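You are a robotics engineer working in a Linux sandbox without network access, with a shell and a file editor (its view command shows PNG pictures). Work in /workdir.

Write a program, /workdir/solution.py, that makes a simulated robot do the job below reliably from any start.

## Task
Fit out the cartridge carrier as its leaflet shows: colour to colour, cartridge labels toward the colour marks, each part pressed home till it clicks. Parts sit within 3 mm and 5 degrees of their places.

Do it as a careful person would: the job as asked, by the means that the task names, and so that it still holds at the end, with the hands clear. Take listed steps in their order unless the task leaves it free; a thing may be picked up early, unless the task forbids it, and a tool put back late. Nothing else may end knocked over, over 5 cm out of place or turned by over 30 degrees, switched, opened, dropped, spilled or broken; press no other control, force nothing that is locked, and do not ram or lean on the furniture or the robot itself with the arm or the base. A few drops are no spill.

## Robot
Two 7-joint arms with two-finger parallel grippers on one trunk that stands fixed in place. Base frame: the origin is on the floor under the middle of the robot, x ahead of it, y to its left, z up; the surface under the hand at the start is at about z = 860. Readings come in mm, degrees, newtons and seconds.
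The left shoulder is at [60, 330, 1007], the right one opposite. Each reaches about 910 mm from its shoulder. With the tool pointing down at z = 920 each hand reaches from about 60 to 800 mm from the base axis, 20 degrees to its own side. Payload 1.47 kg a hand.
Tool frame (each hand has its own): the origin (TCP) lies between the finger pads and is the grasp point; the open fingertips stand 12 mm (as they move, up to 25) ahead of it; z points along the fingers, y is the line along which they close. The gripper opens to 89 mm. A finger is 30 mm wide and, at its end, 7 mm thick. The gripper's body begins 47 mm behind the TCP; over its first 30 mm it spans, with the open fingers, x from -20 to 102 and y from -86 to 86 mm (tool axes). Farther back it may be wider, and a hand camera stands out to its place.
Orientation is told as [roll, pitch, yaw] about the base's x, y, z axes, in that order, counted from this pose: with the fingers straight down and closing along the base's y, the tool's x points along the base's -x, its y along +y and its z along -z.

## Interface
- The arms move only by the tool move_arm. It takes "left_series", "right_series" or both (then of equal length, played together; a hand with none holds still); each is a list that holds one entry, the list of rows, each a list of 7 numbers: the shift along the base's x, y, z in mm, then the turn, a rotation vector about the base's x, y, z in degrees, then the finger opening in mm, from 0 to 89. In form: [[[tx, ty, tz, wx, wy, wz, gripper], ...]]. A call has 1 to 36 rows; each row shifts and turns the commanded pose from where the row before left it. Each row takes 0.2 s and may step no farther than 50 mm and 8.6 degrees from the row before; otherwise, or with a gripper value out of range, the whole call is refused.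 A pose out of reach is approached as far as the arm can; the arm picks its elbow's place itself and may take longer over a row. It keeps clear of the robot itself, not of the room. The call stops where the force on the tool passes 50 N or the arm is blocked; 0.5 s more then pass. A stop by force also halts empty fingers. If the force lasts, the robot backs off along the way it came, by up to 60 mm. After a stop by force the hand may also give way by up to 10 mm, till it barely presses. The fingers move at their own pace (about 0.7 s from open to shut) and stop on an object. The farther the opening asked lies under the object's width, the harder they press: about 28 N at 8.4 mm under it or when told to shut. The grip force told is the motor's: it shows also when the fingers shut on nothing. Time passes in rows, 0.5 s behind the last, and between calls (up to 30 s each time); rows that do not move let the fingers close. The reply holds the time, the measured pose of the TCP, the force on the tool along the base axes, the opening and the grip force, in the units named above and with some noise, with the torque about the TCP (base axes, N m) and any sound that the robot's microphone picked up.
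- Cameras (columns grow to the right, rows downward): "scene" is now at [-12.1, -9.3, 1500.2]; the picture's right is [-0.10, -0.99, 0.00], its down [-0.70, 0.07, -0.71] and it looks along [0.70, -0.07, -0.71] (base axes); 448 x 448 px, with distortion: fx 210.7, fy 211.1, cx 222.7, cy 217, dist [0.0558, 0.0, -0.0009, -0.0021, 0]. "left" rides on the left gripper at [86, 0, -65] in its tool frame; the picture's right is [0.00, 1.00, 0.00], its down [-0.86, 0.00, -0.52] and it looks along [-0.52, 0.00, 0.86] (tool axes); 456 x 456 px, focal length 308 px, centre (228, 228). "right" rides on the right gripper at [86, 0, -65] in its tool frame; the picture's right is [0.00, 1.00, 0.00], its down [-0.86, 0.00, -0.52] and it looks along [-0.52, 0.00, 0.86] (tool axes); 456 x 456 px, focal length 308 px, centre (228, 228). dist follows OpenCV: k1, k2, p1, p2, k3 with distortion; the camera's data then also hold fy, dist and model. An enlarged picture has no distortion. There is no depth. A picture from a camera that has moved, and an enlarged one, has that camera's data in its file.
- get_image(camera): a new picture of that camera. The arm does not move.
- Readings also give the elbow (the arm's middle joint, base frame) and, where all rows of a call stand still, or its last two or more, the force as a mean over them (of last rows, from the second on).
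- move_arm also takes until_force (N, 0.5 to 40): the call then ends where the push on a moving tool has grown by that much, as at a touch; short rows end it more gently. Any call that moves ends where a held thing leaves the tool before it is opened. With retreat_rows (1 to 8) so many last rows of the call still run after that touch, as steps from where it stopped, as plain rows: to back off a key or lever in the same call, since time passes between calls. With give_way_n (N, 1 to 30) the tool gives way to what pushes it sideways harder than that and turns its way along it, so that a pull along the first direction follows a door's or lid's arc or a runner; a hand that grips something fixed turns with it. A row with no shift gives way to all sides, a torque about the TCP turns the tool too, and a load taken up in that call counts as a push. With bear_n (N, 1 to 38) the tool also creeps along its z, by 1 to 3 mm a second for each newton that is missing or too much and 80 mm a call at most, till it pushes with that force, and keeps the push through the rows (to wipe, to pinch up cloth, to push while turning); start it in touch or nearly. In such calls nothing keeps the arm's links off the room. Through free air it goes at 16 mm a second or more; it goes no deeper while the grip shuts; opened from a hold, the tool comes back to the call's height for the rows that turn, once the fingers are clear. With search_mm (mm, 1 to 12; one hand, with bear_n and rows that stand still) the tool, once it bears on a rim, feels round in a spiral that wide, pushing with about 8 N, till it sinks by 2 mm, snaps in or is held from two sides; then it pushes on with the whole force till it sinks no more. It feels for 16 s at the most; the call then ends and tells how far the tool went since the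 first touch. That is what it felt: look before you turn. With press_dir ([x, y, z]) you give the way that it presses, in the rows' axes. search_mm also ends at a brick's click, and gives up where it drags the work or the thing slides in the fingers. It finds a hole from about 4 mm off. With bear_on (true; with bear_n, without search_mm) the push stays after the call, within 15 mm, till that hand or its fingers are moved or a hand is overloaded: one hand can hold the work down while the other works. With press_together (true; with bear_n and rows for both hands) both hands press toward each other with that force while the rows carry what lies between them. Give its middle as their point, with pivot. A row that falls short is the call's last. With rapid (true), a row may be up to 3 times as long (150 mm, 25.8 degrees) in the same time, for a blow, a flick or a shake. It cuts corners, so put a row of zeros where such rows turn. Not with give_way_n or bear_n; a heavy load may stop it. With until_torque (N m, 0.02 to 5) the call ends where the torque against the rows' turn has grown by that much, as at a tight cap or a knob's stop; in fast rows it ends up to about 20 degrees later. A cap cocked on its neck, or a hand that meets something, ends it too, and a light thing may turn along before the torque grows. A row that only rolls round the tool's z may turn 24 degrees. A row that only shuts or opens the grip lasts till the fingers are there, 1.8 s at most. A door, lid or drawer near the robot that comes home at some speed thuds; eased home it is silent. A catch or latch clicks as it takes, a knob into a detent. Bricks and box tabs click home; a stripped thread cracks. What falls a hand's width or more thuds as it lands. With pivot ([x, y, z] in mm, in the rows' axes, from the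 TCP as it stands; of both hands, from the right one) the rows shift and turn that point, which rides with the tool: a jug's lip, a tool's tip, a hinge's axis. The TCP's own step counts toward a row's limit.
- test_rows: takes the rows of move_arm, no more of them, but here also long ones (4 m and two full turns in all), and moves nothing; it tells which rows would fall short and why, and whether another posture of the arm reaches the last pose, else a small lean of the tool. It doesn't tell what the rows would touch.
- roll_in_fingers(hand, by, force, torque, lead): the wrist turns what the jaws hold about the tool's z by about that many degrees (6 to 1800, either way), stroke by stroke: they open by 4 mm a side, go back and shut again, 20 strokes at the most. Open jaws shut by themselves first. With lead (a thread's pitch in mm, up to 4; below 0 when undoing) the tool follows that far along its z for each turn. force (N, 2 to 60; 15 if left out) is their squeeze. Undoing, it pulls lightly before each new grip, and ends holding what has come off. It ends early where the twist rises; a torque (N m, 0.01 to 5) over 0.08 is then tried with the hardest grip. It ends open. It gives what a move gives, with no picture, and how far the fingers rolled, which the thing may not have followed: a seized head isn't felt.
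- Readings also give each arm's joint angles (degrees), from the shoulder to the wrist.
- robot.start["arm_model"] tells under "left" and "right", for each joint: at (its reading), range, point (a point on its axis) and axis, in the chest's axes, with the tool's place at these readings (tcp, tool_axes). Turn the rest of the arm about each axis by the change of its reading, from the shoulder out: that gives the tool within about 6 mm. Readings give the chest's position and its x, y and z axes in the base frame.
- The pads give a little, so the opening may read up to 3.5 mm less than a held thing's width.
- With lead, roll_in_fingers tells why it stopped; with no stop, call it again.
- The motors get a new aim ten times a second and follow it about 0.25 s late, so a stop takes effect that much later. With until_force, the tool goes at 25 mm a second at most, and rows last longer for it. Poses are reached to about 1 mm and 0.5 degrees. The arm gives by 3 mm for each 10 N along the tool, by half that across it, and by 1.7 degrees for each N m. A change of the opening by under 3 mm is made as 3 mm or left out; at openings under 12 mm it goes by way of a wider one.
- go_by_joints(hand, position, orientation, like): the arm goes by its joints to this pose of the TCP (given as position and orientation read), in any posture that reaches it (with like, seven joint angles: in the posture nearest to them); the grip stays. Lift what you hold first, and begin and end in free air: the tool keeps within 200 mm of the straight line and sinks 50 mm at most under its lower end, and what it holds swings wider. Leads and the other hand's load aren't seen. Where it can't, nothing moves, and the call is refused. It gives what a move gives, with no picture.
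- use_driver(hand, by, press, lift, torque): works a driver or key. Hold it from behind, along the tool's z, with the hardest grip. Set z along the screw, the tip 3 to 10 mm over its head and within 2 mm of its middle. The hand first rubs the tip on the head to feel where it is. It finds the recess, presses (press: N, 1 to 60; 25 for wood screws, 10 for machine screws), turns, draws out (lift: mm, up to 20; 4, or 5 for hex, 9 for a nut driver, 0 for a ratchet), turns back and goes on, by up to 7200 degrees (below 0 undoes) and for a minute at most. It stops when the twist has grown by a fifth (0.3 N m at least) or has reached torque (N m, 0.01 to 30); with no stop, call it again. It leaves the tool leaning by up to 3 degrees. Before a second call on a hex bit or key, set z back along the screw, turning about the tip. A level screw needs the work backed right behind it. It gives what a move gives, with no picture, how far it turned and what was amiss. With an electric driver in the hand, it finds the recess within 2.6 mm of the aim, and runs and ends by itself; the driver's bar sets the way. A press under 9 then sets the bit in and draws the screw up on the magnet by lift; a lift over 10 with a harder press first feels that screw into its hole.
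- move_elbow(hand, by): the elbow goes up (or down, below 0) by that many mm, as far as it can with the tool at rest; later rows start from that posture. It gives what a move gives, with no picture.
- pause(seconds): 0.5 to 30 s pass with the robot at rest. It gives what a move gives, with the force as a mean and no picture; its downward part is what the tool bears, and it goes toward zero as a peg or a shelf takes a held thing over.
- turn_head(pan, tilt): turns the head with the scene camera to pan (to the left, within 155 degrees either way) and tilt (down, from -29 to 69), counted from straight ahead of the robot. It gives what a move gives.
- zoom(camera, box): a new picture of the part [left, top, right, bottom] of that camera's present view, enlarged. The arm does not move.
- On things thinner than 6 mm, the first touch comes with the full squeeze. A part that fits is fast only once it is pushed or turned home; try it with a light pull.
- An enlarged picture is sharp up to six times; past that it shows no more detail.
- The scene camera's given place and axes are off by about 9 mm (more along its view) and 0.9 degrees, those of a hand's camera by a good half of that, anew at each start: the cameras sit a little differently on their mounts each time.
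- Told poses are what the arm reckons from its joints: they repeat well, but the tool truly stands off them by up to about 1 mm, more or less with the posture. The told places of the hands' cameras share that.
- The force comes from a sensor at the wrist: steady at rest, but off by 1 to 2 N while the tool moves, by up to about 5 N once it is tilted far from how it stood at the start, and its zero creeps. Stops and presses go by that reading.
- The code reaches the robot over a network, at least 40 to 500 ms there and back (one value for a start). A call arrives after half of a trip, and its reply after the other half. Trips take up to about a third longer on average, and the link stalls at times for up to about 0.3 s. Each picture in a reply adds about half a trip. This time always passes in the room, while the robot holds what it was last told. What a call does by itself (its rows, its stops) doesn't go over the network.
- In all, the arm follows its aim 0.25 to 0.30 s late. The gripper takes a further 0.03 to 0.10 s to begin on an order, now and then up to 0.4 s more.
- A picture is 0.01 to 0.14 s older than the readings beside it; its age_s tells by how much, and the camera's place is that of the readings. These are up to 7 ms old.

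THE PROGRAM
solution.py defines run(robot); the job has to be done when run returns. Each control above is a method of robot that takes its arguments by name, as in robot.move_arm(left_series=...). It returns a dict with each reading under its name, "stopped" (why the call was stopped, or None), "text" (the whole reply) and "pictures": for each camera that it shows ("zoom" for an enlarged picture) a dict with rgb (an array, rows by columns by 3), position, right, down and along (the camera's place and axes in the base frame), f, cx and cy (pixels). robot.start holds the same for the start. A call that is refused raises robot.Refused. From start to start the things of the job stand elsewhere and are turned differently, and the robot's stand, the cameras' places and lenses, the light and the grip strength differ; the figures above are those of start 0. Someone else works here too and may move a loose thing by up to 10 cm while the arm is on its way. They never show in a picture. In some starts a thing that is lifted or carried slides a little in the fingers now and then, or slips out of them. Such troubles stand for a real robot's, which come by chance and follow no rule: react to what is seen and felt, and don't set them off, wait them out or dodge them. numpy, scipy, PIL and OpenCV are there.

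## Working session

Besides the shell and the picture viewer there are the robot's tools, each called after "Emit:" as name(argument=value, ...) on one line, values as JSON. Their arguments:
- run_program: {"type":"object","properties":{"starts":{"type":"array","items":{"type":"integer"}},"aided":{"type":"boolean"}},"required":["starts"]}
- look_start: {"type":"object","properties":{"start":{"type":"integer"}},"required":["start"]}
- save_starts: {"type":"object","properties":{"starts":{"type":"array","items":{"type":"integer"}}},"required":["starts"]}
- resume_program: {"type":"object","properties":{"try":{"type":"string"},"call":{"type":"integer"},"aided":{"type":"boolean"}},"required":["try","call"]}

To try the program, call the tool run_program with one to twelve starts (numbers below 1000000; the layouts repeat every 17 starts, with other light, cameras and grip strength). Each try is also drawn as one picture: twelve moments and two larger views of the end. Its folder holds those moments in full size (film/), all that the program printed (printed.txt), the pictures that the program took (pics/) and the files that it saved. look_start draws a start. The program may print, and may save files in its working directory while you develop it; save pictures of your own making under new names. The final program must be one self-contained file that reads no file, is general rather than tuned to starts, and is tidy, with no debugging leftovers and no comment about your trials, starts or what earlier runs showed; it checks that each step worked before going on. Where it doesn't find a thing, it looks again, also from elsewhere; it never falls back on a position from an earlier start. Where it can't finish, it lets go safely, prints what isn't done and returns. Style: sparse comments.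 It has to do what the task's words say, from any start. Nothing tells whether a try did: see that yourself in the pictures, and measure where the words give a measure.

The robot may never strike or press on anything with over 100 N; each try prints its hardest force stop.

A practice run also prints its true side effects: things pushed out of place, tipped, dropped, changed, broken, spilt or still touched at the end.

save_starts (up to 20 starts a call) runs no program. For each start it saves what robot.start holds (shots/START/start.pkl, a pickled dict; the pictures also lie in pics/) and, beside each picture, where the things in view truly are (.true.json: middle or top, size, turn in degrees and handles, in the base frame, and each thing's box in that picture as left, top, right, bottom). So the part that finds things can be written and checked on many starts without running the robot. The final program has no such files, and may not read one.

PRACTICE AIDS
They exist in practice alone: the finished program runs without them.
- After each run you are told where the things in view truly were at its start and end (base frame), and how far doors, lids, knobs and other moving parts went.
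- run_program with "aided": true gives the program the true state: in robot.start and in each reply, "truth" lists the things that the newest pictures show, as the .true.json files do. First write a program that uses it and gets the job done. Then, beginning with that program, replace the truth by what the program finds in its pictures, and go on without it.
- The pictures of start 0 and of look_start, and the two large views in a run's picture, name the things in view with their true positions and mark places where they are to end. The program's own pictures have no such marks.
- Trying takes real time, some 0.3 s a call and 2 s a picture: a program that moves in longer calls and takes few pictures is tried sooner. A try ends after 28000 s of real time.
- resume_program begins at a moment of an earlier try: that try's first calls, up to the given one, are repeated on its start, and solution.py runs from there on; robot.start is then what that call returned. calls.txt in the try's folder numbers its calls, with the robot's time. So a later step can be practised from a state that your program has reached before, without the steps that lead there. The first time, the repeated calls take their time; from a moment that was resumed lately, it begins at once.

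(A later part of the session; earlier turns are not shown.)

```bash
cd /workdir && cat src/40_find.py src/45_bench.py
```

```text
# ---------------------------------------------------------------- finding the parts

MAT_TINT, TABLE_TINT = np.float32([-0.267, -0.163]), np.float32([0.07, -0.13])
HUES = {'pink': (332, 26, 0.35), 'blue': (210, 22, 0.35), 'yellow': (60, 17, 0.42), 'amber': (40, 10, 0.42),
        'orange': (14, 14, 0.45)}


def off_board(P):
    """How far points, in the carrier's axes, lie outside the board."""
    return (np.abs(P[..., :2] - BOARD) - BOARD_SIZE).max(-1)


def apart(tints, tint):
    return np.hypot(tints[..., 0] - tint[0], tints[..., 1] - tint[1])


def blot(mask, view, shape, T, value=0):
    for hull in shape.hulls:
        P = apply(T, hull)
        if ((P - view.T[:3, 3]) @ view.T[:3, 2]).min() > 5:
            cv2.fillConvexPoly(mask, cv2.convexHull(np.int32(view.project(P) * 4)), value, shift=2)
    return mask


class Colours:
    """A picture with its colour cast and shading taken out, by way of the mat and the table."""

    def __init__(self, view, carrier):
        size = view.rgb.shape[:2]
        uv = np.stack(np.meshgrid(np.arange(0, size[1], 2), np.arange(0, size[0], 2)), -1) + 0.5
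        spots = [apply(inverse(carrier), view.on_plane(uv, carrier[2, 3] + z)) for z in (TABLE_TOP, 3.5)]
        low, high = (cv2.resize(np.float32(off_board(P)), size[::-1]) for P in spots)
        mat, table = np.maximum(low, high) < -5, np.minimum(low, high) > 1.5
        self.rim = ~(mat | table)
        self.carrier, self.shown = carrier, cv2.resize(np.uint8(spots[0][..., 0] < 235), size[::-1])
        self.open = self.shown.copy()
        for shape, T in ((fingers(view.opening), view.tool), (CARRIER, carrier), (NEST, carrier)):
            blot(self.open, view, shape, T)
        log = np.log(view.img + 8)
        tint = log[..., ::2] - log[..., 1:2]
        off = tint - np.where(mat[..., None], MAT_TINT, TABLE_TINT)
        cast = np.zeros(2, np.float32)
        for limit in (0.3, 0.15, 0.08):
            ground = (self.open > 0) & ~self.rim & (apart(off, cast) < limit) & (view.img[..., 1] > 20)
            if ground.sum() > 300:
                cast = np.median(off[ground][::7], 0)
        tint -= cast
        spread = 20 * view.scale(view.on_plane(np.array(size[::-1]) / 2, carrier[2, 3])) / 8
        lit = np.dstack([view.img[..., 1] / np.where(mat, 1, 1.33), np.ones(size)]) * (ground[..., None] + 1e-4)
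        lit = cv2.GaussianBlur(cv2.resize(lit, None, fx=1 / 8, fy=1 / 8, interpolation=cv2.INTER_AREA), (0, 0), spread)
        self.tone = np.float32(view.img[..., 1] / cv2.resize(lit[..., 0] / lit[..., 1] + 1, size[::-1]))
        self.hsv = cv2.cvtColor(np.float32(view.img / np.exp([cast[0], 0, cast[1]])), cv2.COLOR_RGB2HSV)
        plain = apart(tint, (0, 0))
        like_ground = np.minimum(apart(tint, MAT_TINT), apart(tint, TABLE_TINT) + 0.1 * (high < -20))
        self.neutral = np.minimum((like_ground - plain) / 0.09, (0.22 - plain) / 0.06)
        self.neutral[view.img.min(2) > 235] = 1
        self.cloth = (tint[..., 0] < -0.25) & (np.abs(tint[..., 1] + 0.08) < 0.22) & (np.minimum(low, high) > 8)
        self.glare = (self.tone > 1.55) & (self.hsv[..., 1] < 0.45)
        self.maps = {}

    def like(self, colour):
        """From 1 where the picture has this colour to -1 where it has not."""
        if colour not in self.maps:
            h, s, v = np.moveaxis(self.hsv, 2, 0)
            dark = np.minimum((0.55 - self.tone) / 0.15, (0.3 * v + 8 - s * v) / 4)
            if colour in HUES:
                hue, width, least = HUES[colour]
                least = least * np.clip(1.5 - 0.45 * self.tone, 0.55, 1)
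                m = np.minimum((width - np.abs((h - hue + 180) % 360 - 180)) / 3, (s - least) / 0.08)
                m = np.minimum(m, (v - 12) / 10)
            else:
                dim = np.minimum(dark, 0.7) if colour == 'black' else np.minimum((0.7 - self.tone) / 0.15, 0)
                m = np.maximum(self.neutral, dim)
            if colour == 'white':
                bright = np.minimum((self.tone - 1.5) / 0.25, np.maximum(self.neutral + 0.7, self.tone - 1.9))
                m = np.maximum(bright, np.minimum(np.maximum(m, 1.6 - 2 * self.tone), 0.15))
            self.maps[colour] = np.int8(np.clip(m, -1, 1) * 100)
        return self.maps[colour] * np.float32(0.01)

    def known(self, colour, view, others):
        """Where the picture can tell whether there is a loose thing of this colour."""
        mask = self.open * (~self.rim if colour in ('black', 'grey') else True)
        for shape, T in others:
            blot(mask, view, shape, T)
        mask = cv2.erode(mask, np.ones((3, 3), np.uint8)).astype(np.float32)
        return mask * ~(self.glare & (self.like(colour) < 0)) if colour in HUES else mask

    def anywhere(self, colour, view, others):
        """Known and like for the whole of a part, also where it lies before things that look different."""
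        dark, pale = colour in ('black', 'amber'), colour in ('grey', 'white')
        alike = [None, colour] + ['black', 'amber', 'grey', 'white'] * (dark or pale)
        mask, like = self.shown * (~self.rim if dark or pale else True), self.like(colour)
        for shape, T in [(fingers(view.opening), view.tool), (CARRIER, self.carrier), (NEST, self.carrier), *others]:
            if shape.colour in alike and not (dark and shape is CARRIER):
                blot(mask, view, shape, T)
        if dark:
            black = np.where(self.open, self.like('black'), np.clip((0.5 - self.tone) / 0.15, -1, 1))
            like = black if colour == 'black' else np.maximum(like, black)
        mask = cv2.erode(mask, np.ones((3, 3), np.uint8)).astype(np.float32)
        return mask, like * mask


def stencil(hulls, half, ring):
    """Weights that sum a colour inside an outline and in a ring round it."""
    fine = np.zeros((6 * half + 3,) * 2, np.uint8)
    for uv in hulls:
        cv2.fillConvexPoly(fine, cv2.convexHull(np.int32(((uv + half) * 3 + 1) * 4)), 255, shift=2)
    inside = cv2.resize(fine, (2 * half + 1,) * 2, interpolation=cv2.INTER_AREA).astype(np.float32)
    around = cv2.dilate(inside, cv2.getStructuringElement(cv2.MORPH_ELLIPSE, (2 * ring + 1,) * 2)) - inside
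    return inside / max(inside.sum(), 1), around / max(around.sum(), 1)


def sight_board(view, height):
    """How well the green board shows in the head camera's picture, and its pose."""
    res, half = 6, 62
    grid = square(np.arange(-50, 1250, res), np.arange(-800, 800, res), height)
    uv = view.project(grid)
    tint = sample(np.log(view.img[..., ::2] + 8) - np.log(view.img[..., 1:2] + 8), uv)
    table = np.median(tint[view.within(uv) & (norm(grid - [480, 0, height]) < 420) & (grid[..., 0] > 240)], 0)
    green = np.clip(2 - apart(tint - table, MAT_TINT - TABLE_TINT) / 0.1, 0, 1) * view.within(uv)
    found = []
    for yaw in range(-90, 90, 2):
        corners = np.where(CORNERS[::2, :2], 1, -1) * BOARD_SIZE @ turn(Z, yaw)[:2, :2].T
        inside, around = stencil([corners / res], half, 4)
        _, score, _, at = cv2.minMaxLoc(cv2.matchTemplate(np.float32(green), inside - around, cv2.TM_CCORR))
        found.append((score, frame(turn(Z, yaw), grid[at[1] + half, at[0] + half])))
    return max(found, key=first)


class Finder:
    """Seeks one part in a few pictures, among the other things that are known to be there."""

    def __init__(self, part, views, others):
        self.part, self.views, self.others = part, views, others
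        self.known = [v.colours.known(part.colour, v, others) for v in views]
        self.like = [v.colours.like(part.colour) * k for v, k in zip(views, self.known)]

    def glimpses(self, level):
        """Places and radii of the patches of colour that may be the part, the likeliest first."""
        a, b, c = np.sort(self.part.size)
        usual, found = b * c * (0.75 if self.part.kind == 'connector' else 1.1), []
        for v, like in zip(self.views, self.like):
            mask = cv2.morphologyEx(np.uint8(like > 0.25), cv2.MORPH_OPEN, np.ones((3, 3), np.uint8))
            _, _, stats, centres = cv2.connectedComponentsWithStats(mask)
            for (_, _, w, h, area), uv in zip(stats[1:], centres[1:]):
                p = v.on_plane(uv, level + a / 2)
                k = v.scale(p)
                if 0.12 < area / k ** 2 / usual < 9 and k > 0.4:
                    found.append((abs(np.log(area / k ** 2 / usual)), p, np.clip(max(w, h) / k / 2, 0.5 * c, 70)))
        places = []
        for _, p, radius in sorted(found, key=lambda t: t[0]):
            if all(norm(p - q) > 0.7 * r for q, r in places):
                places.append((p, radius))
        return places[:8]

    def match(self, near, radius, levels):
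        """Resting poses whose outlines best cover the part's colour within radius of near."""
        part = self.part
        res = 0.8 if part.small else 1.6
        reach, half = int(radius / res), int((0.62 * norm(part.size) + 5) / res)
        steps = np.arange(-reach - half, reach + half + 1) * res
        grid = square(steps)
        pitch = 3 if part.kind == 'bar' else 15 if part.small else 10
        found = []
        for level, rest in [(z, R) for z in levels for R in part.rests]:
            origin = np.r_[near[:2], level - ((part.shape.corners - part.middle) @ rest[2]).min()]
            patches, weight = [], 0.25
            for v, known, like in zip(self.views, self.known, self.like):
                uv = v.project(origin + grid)
                k, m = (sample(img, uv) * v.within(uv) for img in (known, like))
                patches.append((v.T[:3, 3] - origin, m, np.maximum(m, 0)))
                weight = weight + np.abs(cv2.blur(k, (half, half))[half:-half, half:-half]) ** 0.5
            for yaw in range(0, 180 if part.kind != 'connector' else 360 if rest[2, 2] < 0.9 else 1, pitch):
                R = turn(Z, yaw) @ rest
                solids = [(h - part.middle) @ R.T for h in part.face.hulls]
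                total = 0
                for eye, m, positive in patches:
                    flat = [(eye[:2] + (P - eye)[:, :2] * eye[2] / (eye[2] - P[:, 2:])) / res for P in solids]
                    inside, around = stencil(flat, half, 3)
                    total = total + (cv2.matchTemplate(m, inside, cv2.TM_CCORR)
                                     - cv2.matchTemplate(positive, around, cv2.TM_CCORR))
                _, score, _, at = cv2.minMaxLoc(total / weight)
                found.append((score, frame(R, origin + np.r_[(np.array(at) - reach) * res, 0] - R @ part.middle)))
        return sorted(found, key=first, reverse=True)

    def cover(self, T):
        """How well the part's colour fills its outline at this pose and keeps within it."""
        part, total, weight, tones = self.part, 0.0, 0.25, []
        for v, known, like in zip(self.views, self.known, self.like):
            inside = blot(np.zeros(known.shape, np.uint8), v, part.face, T, 1)
            ring = 2 * int((2.4 if part.small else 4.8) * v.scale(T[:3, 3]) + 0.5) + 1
            around, inside = cv2.dilate(inside, np.ones((ring, ring), np.uint8)) > inside, inside > 0
            if inside.any() and around.any():
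                share, seen = v.within(v.project(apply(T, part.face.corners))).mean(), known[inside].mean()
                total += share * (like[inside].mean() - np.maximum(like[around], 0).mean())
                weight += share * seen ** 0.5
                if share * seen > 0.3:
                    tones.append(np.percentile(v.colours.tone[inside & (known > 0)], 65))
        # Black and grey differ in brightness, judged where they glare least.
        wrong = {'black': 1, 'grey': -1}.get(part.colour, 0) * np.log(min(tones, default=0.78) / 0.78)
        return total / weight - (np.clip(wrong + 0.15, 0, 0.6) if part.colour in ('black', 'grey') else 0)

    def detail(self, T):
        """Evidence from edges, nipple and holes, which tells a part from its flipped twin."""
        part, total = self.part, 0.0
        for v in self.views:
            O = v.outline(part.shape, T, self.others)
            if len(O):
                total += (edge_rows(v, O, T, 0.7)[2] - 0.3).sum() / len(part.shape.edges) * 2
            if part.kind == 'cartridge':
                P = apply(T, [[NIPPLE, 0, z] for z in (47, 49, 51)])
                P += 3.6 * unit(v.T[:3, 3] - P)
                uv = v.project(P[v.clear(P, [(part.face, T), *self.others])])[:, None]
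                if len(uv):
                    pale = np.minimum(sample(v.colours.like('grey'), uv), sample(v.colours.tone, uv) * 2 - 2)
                    total += 0.05 * (pale.clip(-1, 1) + sample(v.colours.like('white'), uv)).sum()
            if part.kind == 'head':
                P = apply(T, square([-8, 8], [-15, 0, 15], 16.2).reshape(-1, 3))
                uv = v.project(P[v.clear(P, [(part.shape, T), *self.others])])[:, None]
                if len(uv):
                    total += 0.02 * sample(v.colours.like('amber'), uv).sum()
            if part.kind == 'bar':
                P = part.centre(T) + 6 * Z + np.outer([-67, 67], T[:3, 1])
                uv = v.project(P[v.clear(P, self.others)])[:, None]
                if len(uv):
                    total += 0.2 * (0.6 - sample(v.colours.like('white'), uv)).sum() * np.sign(abs(T[2, 2]) - 0.7)
        return total / len(self.views)

    def snap(self, T):
        """The pose slid and turned on the ground to where its edges show best."""
        part, middle, tries = self.part, self.part.centre(T), []
        reach = 2 if part.small else 5
        slides = square(np.linspace(-reach, reach, 9)).reshape(-1, 3)
        seen = [(v, O[::len(O) // 120 + 1], k, v.softened(0.5 * k)) for v in self.views
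                for O, k in [(v.outline(part.shape, T, self.others), v.scale(middle) * reach / 5)] if len(O) > 8]
        for yaw in np.linspace(-1, 1, 11) * min(500 / part.size.max(), 15):
            U = frame(turn(Z, yaw), middle - turn(Z, yaw) @ middle) @ T
            edges = [np.minimum(norm(contrast(v, img, O, U, slides, 0.8 * k)) / 0.4, 1).mean(1) for v, O, k, img in seen]
            score = sum(edges) / len(self.views) - norm(slides) / reach / 30 - abs(yaw) / 500
            tries.append((score.max(), shifted(U, slides[score.argmax()])))
        return max(tries, key=first)[1]

    def settle(self, T):
        part, paired, T = self.part, len(self.views) > 1, self.snap(T)
        sigma = [3, 3, 2, 4, 4, 6] if paired else [3, 3, 0.3, 1, 1, 6]
        T = fit(part.shape, T, self.views, sigma, self.others, (2.5, 2.5, 1.5, 1.5, 0.8, 0.8))[0]
        twins = [T @ frame(R, part.middle - R @ part.middle) for R in part.flips]
        detail, T = max(((self.detail(U), U) for U in twins), key=first)
        T = fit(part.shape, T, self.views, sigma, self.others, (1, 1, 0.6, 0.5))[0]
        return self.cover(T) + 0.8 * detail, T

    def recognise(self, near, radius, levels):
        """The part's best pose near a place, with a score that is over 0.5 for a good match."""
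        part, guesses = self.part, []
        for score, T in self.match(near, radius, levels):
            along = (T[:3, :3] * np.array([U[:3, :3] for _, U in guesses]).reshape(-1, 3, 3)).sum(1)
            alike = along[:, 2] > 0.85 if part.kind == 'connector' else np.abs(along).min(1) > 0.9
            alike = [a and norm(part.centre(T) - part.centre(U)) < 8 for a, (_, U) in zip(alike, guesses)]
            if score > 0.1 and len(guesses) < 4 and not any(alike) and (not guesses or score > guesses[0][0] - 0.2):
                guesses.append((score, T))
        return max((self.settle(T) for _, T in guesses), key=first, default=(-1.0, None))


class Tumbled(Finder):
    """Seeks a part that has fallen, and may lie at any angle against or on other things."""

    def __init__(self, part, views, others):
        self.part, self.views, self.others = part, views, others
        self.known, self.like = zip(*[v.colours.anywhere(part.colour, v, others) for v in views])

    def cross_sight(self, near, radius, ground):
        """The point that has the part's colour in all the pictures."""
        steps = np.arange(-radius, radius, 3)
        grid = np.stack([square(near[0] + steps, near[1] + steps, ground + z) for z in range(5, 90, 3)]).reshape(-1, len(steps), 3)
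        votes = 1 - norm(grid - near) / 500
        for v, known, like in zip(self.views, self.known, self.like):
            blur = np.median(self.part.size) / 3 * v.scale(near)
            votes *= sample(cv2.GaussianBlur(np.maximum(like, 0) + 0.2 - 0.15 * known, (0, 0), blur), v.project(grid))
        return grid.reshape(-1, 3)[votes.argmax()]

    def rays(self, middle, ground):
        """For each picture, the eye, the ends of the lines of sight about this point, and what they show."""
        radius, bundles = norm(self.part.size) / 2 + 8, []
        grid = square(np.linspace(-radius, radius, 70 if self.part.kind == 'bar' else 30)).reshape(-1, 3)
        for v, like in zip(self.views, self.like):
            uv = v.project(middle + grid[norm(grid) < radius] @ v.T[:3, :3].T)
            m = sample(like, uv[:, None])[:, 0] * v.within(uv)
            uv, z = uv[m != 0], np.full((np.count_nonzero(m), 1), ground)
            for step in (50, 25, 12, 6, 3, 1.5):
                z = z + step * ~v.clear(v.on_plane(uv, z + step), self.others)[:, None]
            bundles.append((v.T[:3, 3], v.on_plane(uv, z), m[m != 0]))
        return bundles

    def overlap(self, T, rays, ground):
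        """The share that the part's outline and its colour have in common, less where it would be sunk into things."""
        back, shape, common, either = inverse(T), self.part.shape, 0, 5
        for eye, ends, m in rays:
            inside = shape.hides(apply(back, eye), apply(back, ends))
            common, either = common + m[inside & (m > 0)].sum(), either + np.abs(m[inside | (m > 0)]).sum()
        P = apply(T, shape.skin[::len(shape.skin) // 30])
        sunk = min([P[:, 2].min() - ground] + [s.depth(apply(inverse(U), P)).min() for s, U in self.others if s.pale])
        return common / either + min(sunk + 1, 0) / 20

    def recognise(self, near, radius, levels):
        part, ground, random = self.part, min(levels), np.random.default_rng(0)
        middle, base = self.cross_sight(near, radius + 30, ground), frame(None, -part.middle)
        rays, turned = self.rays(middle, ground), []

        def overlap(M):
            return self.overlap(M @ base, rays, ground)

        guesses = [frame(R, middle) for R in Rotation.random(300, random).as_matrix()]
        for M in sorted(guesses, key=overlap, reverse=True)[:6]:
            for spread in np.geomspace(1, 0.1, 24):
                steps = random.normal(size=(12, 6)) * spread * np.repeat([part.size.max() ** 0.5 * 0.6, 12], 3)
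                M = max([M] + [nudged(M, x) for x in steps * (random.random((12, 6)) < 0.6)], key=overlap)
            turned += [M @ frame(R) for R in Rotation.create_group('O').as_matrix()]
        starts = [part.T] if part.T is not None and norm(part.centre() - middle) < 30 else []
        for T in [M @ base for M in sorted(turned, key=overlap, reverse=True)]:
            if len(starts) < 24 and all(norm(gap(T, U) / np.repeat([3, 10], 3)) > 1 for U in starts):
                starts.append(T)
        fits = [fit(part.shape, T, self.views, [2, 2, 2, 6, 6, 6], self.others, (2, 2, 1.5, 1.5, 1, 0.8))[0] for T in starts]
        return max(((self.overlap(T, rays, ground) + 0.8 * self.detail(T), T) for T in fits), key=first)


class Bench:
    """What is known to lie where."""

    def __init__(self, carrier):
        self.carrier = carrier
        self.table = carrier[2, 3] + TABLE_TOP
        self.parts = kit()
        self.cloths = []

    def level(self, P):
        return self.table - TABLE_TOP * (off_board(apply(inverse(self.carrier), P)) < 0)

    def levels(self, p, radius):
        out = off_board(apply(inverse(self.carrier), p))
        return [self.table - TABLE_TOP] * int(out < radius) + [self.table] * int(out > -radius)

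    def pose(self, part):
        return self.carrier @ part.seat if part.seated else part.T

    def others(self, *but):
        placed = [(p.shape, self.pose(p)) for p in self.parts if p not in but and self.pose(p) is not None]
        return placed + [(cloth, self.carrier) for cloth in self.cloths]

    def around(self, p, *but):
        return [(shape, T) for shape, T in self.others(*but) + [(CARRIER, self.carrier)]
                if shape.depth(apply(inverse(T), p[None]))[0] < 130]

    def neighbours(self, part, reach):
        """The loose parts near this one, the nearest first."""
        loose = [(norm(p.centre() - part.centre()), p) for p in self.parts if p is not part and not p.seated and p.T is not None]
        return [p for far, p in sorted(loose, key=first) if far < reach]

    def lay_flat(self, part, T):
        """The pose with a face that nearly lies on the ground laid right on it."""
        if part.kind == 'bar' and T[2, 2] < -0.5:
            T = T @ frame(turn(Y, 180), 2 * part.middle)
        i = np.abs(T[2, :3]).argmax()
        up = T[:3, i] * np.sign(T[2, i])
        if part.kind == 'connector' and abs(T[2, 2]) < 0.5:
            up = unit(Z - (T[2, 2] + 0.06) * T[:3, 2])
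        if up[2] < 0.998:
            return T
        R = turn(np.degrees(np.cross(up, Z))) @ T[:3, :3]
        flat = frame(R, part.centre(T) - R @ part.middle)
        corners = apply(flat, part.shape.corners)
        drop = (corners[:, 2] - self.level(corners)).min()
        return shifted(flat, -drop * Z) if abs(drop) < 2 else T

    def study(self, view):
        view.colours = Colours(view, self.carrier)
        return view

    def find_cloths(self, views):
        xs, ys = np.arange(-360, 220, 5), np.arange(-620, 620, 5)
        grid = apply(self.carrier, np.stack(np.meshgrid(xs, ys, [4], indexing='ij'), -1)[:, :, 0])
        seen = teal = 0
        for v in views:
            uv = v.project(grid)
            k = sample(v.colours.open, uv) * v.within(uv)
            seen, teal = seen + k, teal + k * sample(np.uint8(v.colours.cloth), uv)
        count, labels, stats, _ = cv2.connectedComponentsWithStats(np.uint8(teal > 0.4 * seen))
        self.cloths = []
        for i in [i for i in range(1, count) if stats[i, 4] > 80]:
            hull = cv2.fillConvexPoly(np.zeros(labels.shape, np.uint8), cv2.convexHull(cv2.findNonZero(np.uint8(labels == i))), 1)
            boxes = []
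            for top, inset in ((20, 1), (55, 11)):
                inner = cv2.erode(hull, np.ones((inset, inset), np.uint8))
                for j in range(0, len(xs), 4):
                    y = ys[inner[j:j + 4].any(0)]
                    if len(y):
                        boxes.append((xs[j] - 5, xs[j] + 20, y[0] - 6, y[-1] + 6, TABLE_TOP, top))
            self.cloths.append(Shape(boxes, step=4))

    def search(self, part, views, finder=Finder):
        """Scores and poses of whatever may be the part in these pictures, the likeliest first."""
        found = []
        for p, radius in finder(part, views, self.others(part)).glimpses(self.table + 3)[:8 if finder is Finder else 3]:
            rays = [unit(v.T[:3, 3] - p) for v in views]
            rank = [v.scale(p) * v.clear(p[None] + 5 * Z, [(CARRIER, self.carrier)] * (finder is Finder))[0]
                    * (0.4 if ray[2] > 0.975 else 1) for v, ray in zip(views, rays)]
            use = [views[i] for i in np.argsort(rank)[::-1][:3] if rank[i] > 0]
            if use and all(score < 0.72 for score, _ in found):
                score, T = finder(part, use, self.around(p, part)).recognise(p, radius, self.levels(p, 12))
                found.append((score - np.clip(off_board(apply(inverse(self.carrier), p)) / 1000 - 0.05, 0, 0.2), T))
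        return sorted((t for t in found if t[0] > 0.22), key=first, reverse=True)

    def take_stock(self, views):
        loose = [p for p in self.parts if not p.seated]
        for part in loose:
            part.T = None
        for part in sorted(loose, key=lambda p: (p.kind == 'connector', p.colour in ('black', 'grey'), -p.size[0] * p.size[1])):
            part.T = next((T for _, T in self.search(part, views)), None)
```

```bash
cd /workdir && cat src/50_arm.py src/60_plan.py
```

```text
# ---------------------------------------------------------------- arms

class Trouble(Exception):
    """A step went wrong in a way that a fresh look and another go may mend."""


class Jammed(Exception):
    """Going on would do harm."""


class Kinematics:
    REST = np.radians([20, 10, 0, 90, 0, 85, 0])
    WEIGHT = np.array([0.5, 0.5, 0.8, 0.2, 0.8, 0.3, 0.2])

    def __init__(self, model, chest):
        self.at, self.limit = np.radians(model['at']), np.radians(model['range'])
        self.point = apply(chest, model['point'])
        self.axis = unit(np.array(model['axis']) @ chest[:3, :3].T)
        self.tool = chest @ frame(Rotation.from_matrix(np.array(model['tool_axes']).T).as_matrix(), model['tcp'])
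        self.cross = np.array([np.cross(np.eye(3), a) for a in self.axis])
        self.shoulder, elbow, wrist = self.point[1::2]
        self.span, self.wrist = norm(elbow - self.shoulder) + norm(wrist - elbow), apply(inverse(self.tool), wrist)

    def within_reach(self, T):
        """The pose, drawn toward the shoulder if it lies beyond the stretched arm."""
        s = apply(inverse(T), self.shoulder)
        beyond = np.hypot(norm(s[:2]) - norm(self.wrist[:2]), s[2] - self.wrist[2]) - self.span + 6
        return shifted(T, 1.15 * max(beyond, 0) * unit((self.shoulder - T[:3, 3]) * [1, 1, 0]))

    def forward(self, q):
        """Tool poses, joint points and joint axes for rows of joint angles."""
        n = len(q)
        R, t = np.tile(np.eye(3), (n, 1, 1)), np.zeros((n, 3))
        P, A, T = np.zeros((n, 7, 3)), np.zeros((n, 7, 3)), np.tile(np.eye(4), (n, 1, 1))
        for j, K in enumerate(self.cross):
            d = (q[:, j] - self.at[j])[:, None, None]
            P[:, j], A[:, j] = R @ self.point[j] + t, R @ self.axis[j]
            R = R @ (np.eye(3) + np.sin(d) * K + (1 - np.cos(d)) * (K @ K))
            t = P[:, j] - R @ self.point[j]
        T[:, :3, :3], T[:, :3, 3] = R, t
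        return T @ self.tool, P, A

    def descend(self, goals, q, rounds=36):
        middle, half = self.limit.mean(1), np.ptp(self.limit, axis=1) / 2
        for i in range(rounds):
            T, P, A = self.forward(q)
            twist = Rotation.from_matrix(goals[:, :3, :3] @ T[:, :3, :3].transpose(0, 2, 1)).as_rotvec()
            e = np.c_[(goals - T)[:, :3, 3] / 300, twist]
            Jt = np.concatenate([np.cross(A, T[:, None, :3, 3] - P) / 300, A], 2)
            J = Jt.transpose(0, 2, 1)
            ease = -(0.5 * ((q - middle) / half) ** 7 + 0.25 * self.WEIGHT * (q - self.REST)) * (i < rounds - 7)
            dq = Jt @ np.linalg.solve(J @ Jt + 2e-3 * np.eye(6), e[..., None] - J @ ease[..., None])
            dq = dq[..., 0] + ease
            q = np.clip(q + dq / np.maximum(1, 2 * np.abs(dq).max(1))[:, None], *self.limit.T)
        return q, 300 * norm(e), P

    def solve(self, goals, bench):
        """The easiest posture for each tool pose, and its cost (infinite where there is none)."""
        seeds = self.REST + np.radians([[0, 0, 0, 0, a, 0, b] for a in (-50, 50) for b in (-120, 0, 120)])
        n, m = len(goals), len(seeds)
        q, miss, P = self.descend(np.repeat(goals, m, 0), np.tile(seeds, (n, 1)))
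        room = np.degrees(np.minimum(q - self.limit[:, 0], self.limit[:, 1] - q))
        cost = (self.WEIGHT * (q - self.REST) ** 2).sum(1) + (np.maximum(40 - room, 0) ** 2).sum(1) / 150
        bad = (miss > 2) | (room.min(1) < 12) | (q[:, 3] < 0.6) | (np.abs(q[:, 5]) < 0.25)
        wrist = P[:, 5]
        bad |= (P[:, 3, 2] < bench.table + 200) | (wrist[:, 2] < bench.table + 105) | (wrist[:, 0] < 235)
        bad |= apply(inverse(bench.carrier), P[:, 4:])[..., 0].max(1) > SHELF.lo[0, 0] - 50
        cost = np.where(bad, np.inf, cost).reshape(n, m)
        best = np.arange(n), cost.argmin(1)
        return q.reshape(n, m, 7)[best], cost[best]


class Arm:
    def __init__(self, robot, hand):
        self.robot, self.hand = robot, hand
        self.side = 1 if hand == 'left' else -1
        chest = frame(np.array(robot.start['chest axes']).T, robot.start['chest position'])
        self.kin = Kinematics(robot.start['arm_model'][hand], chest)
        self.mount = np.eye(4)
        self.asked = 89.0
        self.load, self.clicked = None, False
        self.read(robot.start)

    def read(self, reply):
        roll, pitch, yaw = reply[self.hand + '_orientation']
        self.T = frame(tool_axes(yaw, pitch, roll), reply[self.hand + '_position'])
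        self.q = np.radians(reply[self.hand + '_joint angles'])
        self.width = reply[self.hand + '_width']
        self.clicked |= 'snap' in reply.get('text', '')
        if self.load and self.width < self.load.width - 6:
            self.let_go()
            raise Trouble('it slipped out of the fingers')
        return reply

    def let_go(self):
        if self.load:
            self.load.part.T, self.load = self.T @ self.load.held, None

    def play(self, steps, **options):
        rows = [[*map(float, s), float(self.asked)] for s in steps]
        for i in range(0, len(rows), 36):
            reply = self.read(self.robot.move_arm(**{self.hand + '_series': [rows[i:i + 36]]}, **options))
            if reply['stopped']:
                break
        return reply

    def follow(self, poses, step=35.0, rest=0, **options):
        steps, last = [], self.T
        for T in poses:
            d = gap(last, T)
            n = int(max(norm(d[:3]) / step, norm(d[3:]) / 8)) + 1
            steps += [d / n] * n
            last = T
        return self.play(steps + [np.zeros(6)] * rest, **options)

    def go(self, poses):
        """A move through free air."""
        return self.follow(poses, step=30 if self.load else 45)

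    def bear(self, force, rows, **options):
        """Presses straight down with this force, then eases off."""
        self.play([np.zeros(6)] * rows, bear_n=force, press_dir=[0, 0, -1], **options)
        self.play([np.r_[-Z, 0, 0, 0]] * 4, until_force=1)

    def weigh(self):
        """The upward force on the tool at rest."""
        return self.read(self.robot.pause(seconds=0.5))[self.hand + '_ft_force'][2]

    def shapes(self):
        """The hand and what it holds, with their poses in the tool's axes."""
        if not self.load:
            return [(hand(max(self.asked, self.width)), np.eye(4))]
        corners = self.load.part.shape.corners
        return [(hand(self.width), np.eye(4)), (Shape([np.c_[corners.min(0), corners.max(0)].ravel()]), self.load.held)]

    def at(self, T):
        miss = gap(self.T, T)
        return norm(miss[:3]) < 3 and norm(miss[3:]) < 2

    def reach(self, poses, bench):
        """Postures for the way in to each of these poses, and their costs."""
        q, cost = self.kin.solve(np.array(poses), bench)
        q, miss, _ = self.kin.descend(np.array([way_in(T)[0] for T in poses]), q, 12)
        return q, np.where((miss < 2) & (q[:, 3] > 0.5), cost, np.inf)

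    def spin_to(self, q):
        """How far the tool turns about the vertical on the way to this posture."""
        yaws = np.unwrap([lean_and_yaw(T)[1] for T in self.kin.forward(np.linspace(self.q, q, 16))[0]], period=360)
        return yaws[-1] - yaws[0]

    def grip(self, opening):
        self.let_go()
        self.asked = float(np.clip(opening, 0, 89))
        return self.play([np.zeros(6)] * 2)

    def by_joints(self, T, q):
        angles = Rotation.from_matrix(T[:3, :3] @ DOWN).as_euler('xyz', degrees=True)
        return self.read(self.robot.go_by_joints(hand=self.hand, position=T[:3, 3].tolist(),
                                                 orientation=angles.tolist(), like=np.degrees(q).tolist()))

    def picture(self, zoom=1.0, at=None):
        """A picture enlarged so many times, about the point at or else above the fingers."""
        size = int(456 / min(max(zoom, 1), 6))
        centre = np.array([228.0, 0.0])
        if at is not None:
            d = apply(inverse(self.T @ CAMERA @ self.mount), at)
            centre = 228 + 308 * d[:2] / max(d[2], 1)
        left, top = (int(v) for v in np.clip(centre - size / 2, 0, 456 - size))
        if size == 456:
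            picture = self.robot.get_image(camera=self.hand)['pictures'][self.hand]
        else:
            picture = self.robot.zoom(camera=self.hand, box=[left, top, left + size, top + size])['pictures']['zoom']
        return View(dict(picture, position=apply(self.T, CAMERA[:3, 3])), self.hand, self.mount, self.width)


# ---------------------------------------------------------------- planning

# How each kind of part is held to be fitted: the camera's side, the width, and where the fingertips' middle lies.
FITTING = {'head': (X, 44, (0, 0, 9)), 'sensor': (-Y, 16, (0, 0, 11.5)), 'cartridge': (-Y, 50, (0, -7, 26)),
           'connector': (-Y, 13, (0, -3, 3)), 'bar': (-Y, 14, (0, 6.5, 7))}
LOWEST_TOOL = 24
BAR_ROLL = 52


def lean_and_yaw(T):
    lean = unit(np.cross(-Z, T[:3, 2])) * np.degrees(np.arccos(np.clip(-T[2, 2], -1, 1)))
    R = turn(-lean) @ T[:3, :3] @ DOWN
    return lean, np.degrees(np.arctan2(R[1, 0], R[0, 0]))


def raised(T, by):
    """The pose lifted along the pads."""
    return shifted(T, by * unit(Z - T[2, 1] * T[:3, 1]))


def way_in(T):
    """Poses that lead to T: along the fingers, then down."""
    return [shifted(raised(T, 25), -50 * T[:3, 2]), raised(T, 25), T]


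def detour(carrier, start, end):
    """Corners that take a load round the carrier rather than across it."""
    a, b = apply(inverse(carrier), [start, end])
    corners = [(x, y, a[2]) for x in (-85, 85) for y in (-140, 140, a[1], b[1])]

    def cost(via):
        P = np.array([a, *via, b])[:, :2]
        over = (np.abs(np.linspace(P[:-1], P[1:], 30)) < [80, 135]).all(2).mean(0)
        return (norm(P[1:] - P[:-1]) * (1 + 5 * over) + 25).sum()

    return [apply(carrier, p) for p in min((via for n in range(4) for via in permutations(corners, n)), key=cost)]


def straight(start, end, spin, via=()):
    """Poses on straight lines by way of these points, whose turn about the vertical comes nearest to spin degrees."""
    (lean0, yaw0), (lean1, yaw1) = lean_and_yaw(start), lean_and_yaw(end)
    yaw1 += 360 * np.round((spin - yaw1 + yaw0) / 360)
    P = np.array([start[:3, 3], *via, end[:3, 3]])
    along = np.r_[0, np.cumsum(norm(P[1:] - P[:-1]) + 0.001)]
    n = int(max(along[-1] / 28, (abs(yaw1 - yaw0) + norm(lean1 - lean0)) / 7.5)) + 2
    points = np.column_stack([np.interp(np.linspace(0, along[-1], n), along, c) for c in P.T])
    turns = np.linspace([*lean0, yaw0], [*lean1, yaw1], n)
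    return [frame(turn(x[:3]) @ tool_axes(x[3]), p) for x, p in zip(turns, points)]


class Room:
    """Points on everything that a hand has to keep off."""

    def __init__(self, bench, *but):
        self.bench, self.back = bench, inverse(bench.carrier)
        self.shapes = bench.others(*but) + [(s, bench.carrier) for s in (CARRIER, NEST)]
        self.things = np.vstack([apply(T, s.skin) for s, T in self.shapes])
        self.points = np.vstack([apply(bench.carrier, np.r_[RIM.skin, SHELF_EDGE]), self.things])

    def distance(self, P):
        """How near these points come to anything, below zero if they are inside it or under the board's top."""
        under = (P[:, 2] - self.bench.level(P)).min()
        return min([s.depth(apply(inverse(T), P)).min() for s, T in self.shapes + [(RIM, self.bench.carrier)]]
                   + [under] * int(under < -3))

    def clearance(self, shape, T, most=12.0):
        corners = apply(T, shape.corners)
        near = ((self.points > corners.min(0) - most) & (self.points < corners.max(0) + most)).all(1)
        P = apply(inverse(T), self.points[near])
        for lo, hi in zip(shape.lo, shape.hi):
            most = min(most, np.maximum(lo - P, P - hi).max(1).min(initial=most))
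        return min(most, SHELF.depth(apply(self.back, corners)).min())

    def height(self, shape, T):
        corners = apply(T, shape.corners)
        return (corners[:, 2] - self.bench.level(corners)).min()

    def admits(self, shape, T, stroke):
        """Whether the shape can come down to T and make this stroke."""
        path = [shifted(T, d) for d in (30 * Z, 12 * Z, 0, stroke / 2, stroke)]
        return all(self.height(shape, U) > 1.5 and self.clearance(shape, U, 2) > 1 for U in path)

    def route(self, arm, path, least):
        """The path kept in reach, off the shelf and over everything else, and so high over the ground at least."""
        poses, shapes = [], arm.shapes()
        for T in path:
            far = max(apply(self.back @ T @ H, s.corners)[:, 0].max() for s, H in shapes) - SHELF.lo[0, 0] + 12
            T = shifted(T, -max(far, 0) * self.bench.carrier[:3, 0])
            T = shifted(T, max(least - min(self.height(s, T @ H) for s, H in shapes), 0) * Z)
            for _ in range(15):
                T = arm.kin.within_reach(T)
                if min(self.clearance(s, T @ H) for s, H in shapes) >= 10:
                    break
                T = shifted(T, 8 * Z)
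            poses.append(T)
        z = np.pad([T[2, 3] for T in poses], 1, 'edge')
        poses = [arm.kin.within_reach(shifted(T, (max(z[i:i + 3]) - T[2, 3]) * Z)) for i, T in enumerate(poses)]
        return poses[:1] + poses + poses[-1:]


class Grasp:
    """A tool pose on a part: to 'fit' it, to 'stand' it up or to 'shift' it elsewhere."""

    def __init__(self, aim, part, pose, T, width, cost=0.0):
        self.aim, self.part, self.T, self.width, self.cost = aim, part, T, width, cost
        self.held = inverse(T) @ pose
        self.opening = self.arm = self.q = None
        self.given_up = False

    @property
    def rolls(self):
        return self.aim == 'stand' and self.part.kind == 'bar'

    @property
    def release(self):
        return self.width + (4 if self.rolls else 20)

    def resembles(self, T):
        return norm(gap(T, self.T)[:3]) < 15 and np.abs(np.diag(T[:3, :3].T @ self.T[:3, :3])).min() > 0.94


def jaw_lines(part):
    """The level lines along which the jaws can close, each with the width there and the points to be covered."""
    R = part.T[:3, :3]
    if part.kind != 'connector':
        skin = (part.shape if part.kind == 'head' else part.face).skin
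        sides = [(R[:, i], np.ptp(skin[:, i]), np.abs(skin - part.middle)[:, i]) for i in range(3)]
        return [(s * y, width, apply(part.T, skin[out > width / 2 - 0.1]))
                for y, width, out in sides for s in (1, -1) if width < 60 and abs(y[2]) < 0.55]
    body, ends = apply(part.T, np.linspace(Z, 13 * Z, 13)), apply(part.T, [0 * Z, 25 * Z])
    if R[2, 2] > 0.9:
        return [(turn(Z, a) @ X, 13, body) for a in range(0, 360, 30)]
    lines = [(turn(R[:, 2], roll) @ unit(np.cross(Z, R[:, 2])), 13, body) for roll in (0, 10, -10)]
    lines += [(unit(R[:, 2] * [1, 1, 0]), 25, ends)] * int(abs(R[2, 2]) < 0.2)
    return [(s * y, width, core) for y, width, core in lines for s in (1, -1)]


def side_grasps(aim, part, bench, line, lean, offsets, cost):
    """Grasps along a jaw line, from as deep as the ground allows upward, whose pads hold enough of the part."""
    y, width, core = line
    over, depth, enough = (0.6, 1.8, 0.6) if part.kind == 'connector' else (1.5, 4.5, 0.03)
    side = unit(np.cross(Z, y))
    R = turn(y, -lean) @ np.column_stack([side, y, np.cross(side, y)])
    corners = np.array([(a, b * (width / 2 + 12), 0) for a in (-15, 15) for b in (-1, 1)]) @ R.T
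    grasps, underside = [], apply(part.T, part.shape.corners)[:, 2].min()
    for offset in offsets:
        tips = core.mean(0) + offset * side
        ground = bench.level(tips + corners).min()
        ground = underside if underside > ground + 3 else ground
        drop = min(tips[2] + corners[:, 2].min() - ground - over, tips[2] - core[:, 2].max() + 20)
        for rise in (0, 3, 6, 9, 12):
            T = frame(R, tips - (drop - rise) * Z - tip(width) * R[:, 2])
            P = apply(inverse(T), core)
            share = ((np.abs(P[:, 0]) < (10 if len(core) == 2 else 13.5)) & (P[:, 2] < tip(width) - depth)).mean()
            if share > enough:
                price = cost + abs(offset) / 10 + rise / 7 + 12 * abs(y[2]) - 2 * share
                grasps.append(Grasp(aim, part, part.T, T, width, price))
    return grasps


def fitting_grasps(part, bench):
    camera, width, tips = FITTING[part.kind]
    hold = frame(np.column_stack([camera, np.cross(-Z, camera), -Z]), tips + tip(width) * Z)
    if part.T[2, 2] > 0.97:
        for yaw in range(0, 360, {'cartridge': 360, 'connector': 30}.get(part.kind, 180)):
            pose = part.T @ frame(turn(Z, yaw))
            yield [Grasp('fit', part, pose, pose @ hold, width)]


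def standing_grasps(part, bench):
    """Grasps of a lying part with the camera toward its top, so that it stands once the tool lies low."""
    up = part.T[:3, 2]
    lean = LOWEST_TOOL - np.degrees(np.arcsin(np.clip(up[2], -1, 1))) * (up[2] > -0.9)
    for line in jaw_lines(part) if up[2] < 0.9 else ():
        if part.kind == 'bar':
            # A bar on its side is taken by its top, to be tipped over.
            y, width, _ = line
            T = frame(np.column_stack([unit(np.cross(Z, y)), y, np.cross(unit(np.cross(Z, y)), y)]), part.centre())
            if abs(up[2]) < 0.1 and abs(part.T[2, 1]) < 0.05:
                yield [Grasp('stand', part, part.T, shifted(T, (tip(width) + 3.2) * Z), width)]
        elif up[2] < -0.9 or unit(np.cross(Z, line[0])) @ up > 0.7:
            if part.kind == 'connector':
                options = [(np.clip(lean, -10, most), (8.5, 11), (10 - most) / 8) for most in (10, 6)]
            else:
                offsets = {'cartridge': (4, 10, 16), 'sensor': (3.5,), 'head': (8.5, 11)}[part.kind]
                options = [(lean + more, offsets, abs(more) / 10) for more in (1, -5, 10)]
            yield from (side_grasps('stand', part, bench, line, *option) for option in options)


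def shifting_grasps(part, bench):
    offsets = (0, 5, -5, 9, -9, 14, -14, 20, -20) + (40, -40, 60, -60) * (part.kind == 'bar')
    for line in jaw_lines(part):
        for lean in (0, 12, -12, 25, -25, 45, -45):
            yield side_grasps('shift', part, bench, line, lean, offsets, abs(lean) / 30 + 2 * (len(line[2]) == 2))


def freest(grasps, room):
    """The best of these grasps that the open hand gets to, and can close on, without touching anything else."""
    best = None
    for g in sorted(grasps, key=lambda g: g.cost):
        if best and g.cost >= best.cost:
            break
        shut, skin = hand(round(g.width)), g.part.shape.skin
        if sum(g.resembles(T) for T in g.part.missed) > 1 or room.clearance(shut, g.T, 1) < 0.5 \
                or shut.depth(apply(g.held, skin[skin[:, 2] > 45])).min(initial=9) < 1:
            continue
        for spare in (14, 9, 6, 4):
            g.opening = round(g.width) + spare
            shape = hand(g.opening)
            margin = room.clearance(shape, g.T, 6)
            if margin > 1.2 and room.height(shape, g.T) > 0.2 \
                    and all(room.clearance(shape, T, 6) > 1.2 for T in [raised(g.T, 10)] + way_in(g.T)[:2]):
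                g.cost += (6 - margin) / 3 + 20 / spare
                best = g if best is None or g.cost < best.cost else best
                break
    return best


def choose_grasp(part, room, arms, aims=('fit', 'stand', 'shift')):
    """The grasp that brings the part furthest on. The last of the arms does the fitting."""
    for aim in aims:
        groups = {'fit': fitting_grasps, 'stand': standing_grasps, 'shift': shifting_grasps}[aim](part, room.bench)
        free, options = [g for group in groups for g in [freest(group, room)] if g], []
        for arm in (arms[-1:] if aim == 'fit' else arms) if free else ():
            q, cost = arm.reach([g.T for g in free], room.bench)
            options += [(c + g.cost, g, arm, q) for c, g, q in zip(cost, free, q) if np.isfinite(c)]
        if options:
            _, grasp, arm, q = min(options, key=first)
            grasp.arm, grasp.q = arm, q
            return grasp


def setting_axes(grasp):
    """The tool's axes, but for a turn about the vertical, in which the held part is to be let go."""
    R = grasp.T[:3, :3]
    rest = R @ grasp.held[:3, :3]
    if grasp.rolls:
        return turn(X, BAR_ROLL) @ DOWN
    if grasp.aim == 'stand':
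        up = rest[:, 2] if rest[2, 2] > -0.9 else unit(R[:, 0] * [1, 1, 0])
        return turn(Y, 90 - max(np.degrees(np.arcsin(-R[:, 2] @ up)), LOWEST_TOOL)) @ DOWN
    i = np.abs(rest[2]).argmax()
    if grasp.part.kind == 'connector' and i != 2:
        return R
    return turn(np.degrees(np.cross(rest[:, i] * np.sign(rest[2, i]), Z))) @ R


def set_on(grasp, R, p):
    """The tool's pose with these axes that sets the held part on the point p."""
    pose = frame(R) @ grasp.held
    return frame(R, p - np.r_[grasp.part.centre(pose)[:2], apply(pose, grasp.part.shape.corners)[:, 2].min()])


def choose_place(grasp, room, arms):
    """A free spot, well in from the table's edge, from which the next grasp goes on: tool pose, posture and spot."""
    bench, part, R = room.bench, grasp.part, setting_axes(grasp)
    grid = np.array([(x, y, 0) for x in (-260, -225, -195, -105, -70, -35, 0, 35) for y in range(-285, 320, 30)])
    spots, radius = apply(bench.carrier, grid), part.size.max() / 2
    spots[:, 2] = bench.level(spots)
    free = np.array([norm((room.things - p)[:, :2]).min() for p in spots]) - radius
    worth = np.maximum(65 - free, 0) / 12 + norm(spots - grasp.T[:3, 3]) / 150 + np.maximum(-grid[:, 0] - 100, 0) / 50
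    worth += np.maximum(np.abs(grid[:, 1]) - 190, 0) / 50
    worth += sum(6 * (norm((spots - p)[:, :2]) < 40) for p in part.was)
    usable = np.flatnonzero((free > 20) & (np.abs(off_board(grid)) > radius + 12))
    best = usable[np.argsort(worth[usable])]
    best = np.r_[best[:8], best[8::3][:16]]
    options = [(set_on(grasp, turn(Z, yaw) @ R, spots[i]), i) for i in best for yaw in range(0, 360, 30)]
    q, cost = grasp.arm.reach([T for T, _ in options], bench)
    cost += worth[[i for _, i in options]] + np.abs(q - grasp.q).sum(1) / 5
    shape, places = hand(grasp.release), []
    for k in np.argsort(cost)[:np.isfinite(cost).sum()]:
        T, i = options[k]
        if len(places) < 25 and min(room.clearance(shape, U) for U in way_in(T)) > 8 \
                and room.height(shape, T) > -1 - 3 * grasp.rolls:
            places.append((T, q[k], spots[i]))
            then = copy.copy(part)
            then.T = T @ grasp.held
            if grasp.aim == 'stand' and part.kind in ('connector', 'bar'):
                along = unit(then.T[:3, 1] * [1, 1, 0])
                then.T = frame(np.column_stack([np.cross(along, Z), along, Z]), spots[i])
            then.T = shifted(then.T, 10 * unit((spots[i] - arms[-1].kin.shoulder) * [1, 1, 0]))
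            if choose_grasp(then, room, arms, ('fit', 'stand')):
                return places[-1]
    if not places and grasp.aim == 'stand':
        grasp.aim = 'shift'
        return choose_place(grasp, room, arms)
    if not places:
        raise Trouble('there is no room to put it')
    return places[0]


def pushing(part, room, R, way):
    """The lowest pose with these axes from which the shut fingers can push the part that way, and their stroke."""
    skin, middle, shape = apply(part.T, part.shape.skin), part.centre(), hand(0)
    highest = middle[2] + 1.5 if part.kind == 'connector' else skin[:, 2].max() - 1.5
    for z in np.arange(skin[:, 2].min() + 2.5, highest):
        T = frame(R, np.r_[middle[:2], z] - tip(0) * R[:, 2])
        while shape.depth(apply(inverse(T), skin)).min() < 2.5:
            T = shifted(T, -1.5 * unit(way))
        if room.admits(shape, T, way):
            return T, way


def rolling(part, room, R, way):
    """The pose with these axes in which the shut fingertips rest on a lying connector, and the stroke that rolls it."""
    along = way - (way @ R[:, 2]) * R[:, 2]
    T = frame(R, apply(part.T, 6.5 * Z) - along / 2 - (6.5 + tip(0)) * R[:, 2])
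    if abs(unit(way) @ R[:, 0]) > 0.85 and room.admits(hand(0), T, way + along):
        return T, way + along


def choose_shove(part, room, arms):
    """A way to move the part toward free room: arm, posture, pose, stroke, whether it rolls, and the part's move."""
    skin, options = apply(part.T, part.shape.skin), []
    moves = [(pushing, (20 if part.small else 28) * turn(Z, angle) @ X) for angle in range(0, 360, 30)]
    if part.kind == 'connector' and abs(part.T[2, 2]) < 0.3:
        moves += [(rolling, far * unit(np.cross(Z, part.T[:3, 2]))) for far in (14, -14, 8, -8)]
    for means, way in moves:
        gaps = [room.distance(skin + s * way) for s in (0, 0.15, 0.3, 0.6, 0.9)]
        angle = np.degrees(np.arctan2(way[1], way[0]))
        axes = [turn(Y, -lean) @ tool_axes(angle + yaw) for lean in (0, 14) for yaw in range(0, 360, 90)]
        plans = [plan for R in axes if min(gaps) > min(gaps[0], 3) - 0.5 for plan in [means(part, room, R, way)] if plan]
        goal = part.centre() + way
        price = 8 * (means is pushing) - min(gaps[-1], 20) / 2 + sum(15 * (norm(goal - p) < 3) for p in part.sent)
        price += sum(15 * (norm(goal - p) < 0.9 * norm(way)) for p in part.was)
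        for arm in arms if plans else ():
            q, cost = arm.reach([T for T, _ in plans], room.bench)
            cost += [price + T[2, 3] / 2 + 10 * abs(T[0, 2]) for T, _ in plans]
            options += [(c, arm, posture, *plan, means is rolling, way) for c, posture, plan in zip(cost, q, plans)]
    best = min(options, key=first, default=[np.inf])
    if np.isinf(best[0]):
        part.missed.clear()
        raise Trouble('there is no way to take it')
    return best[1:]
```

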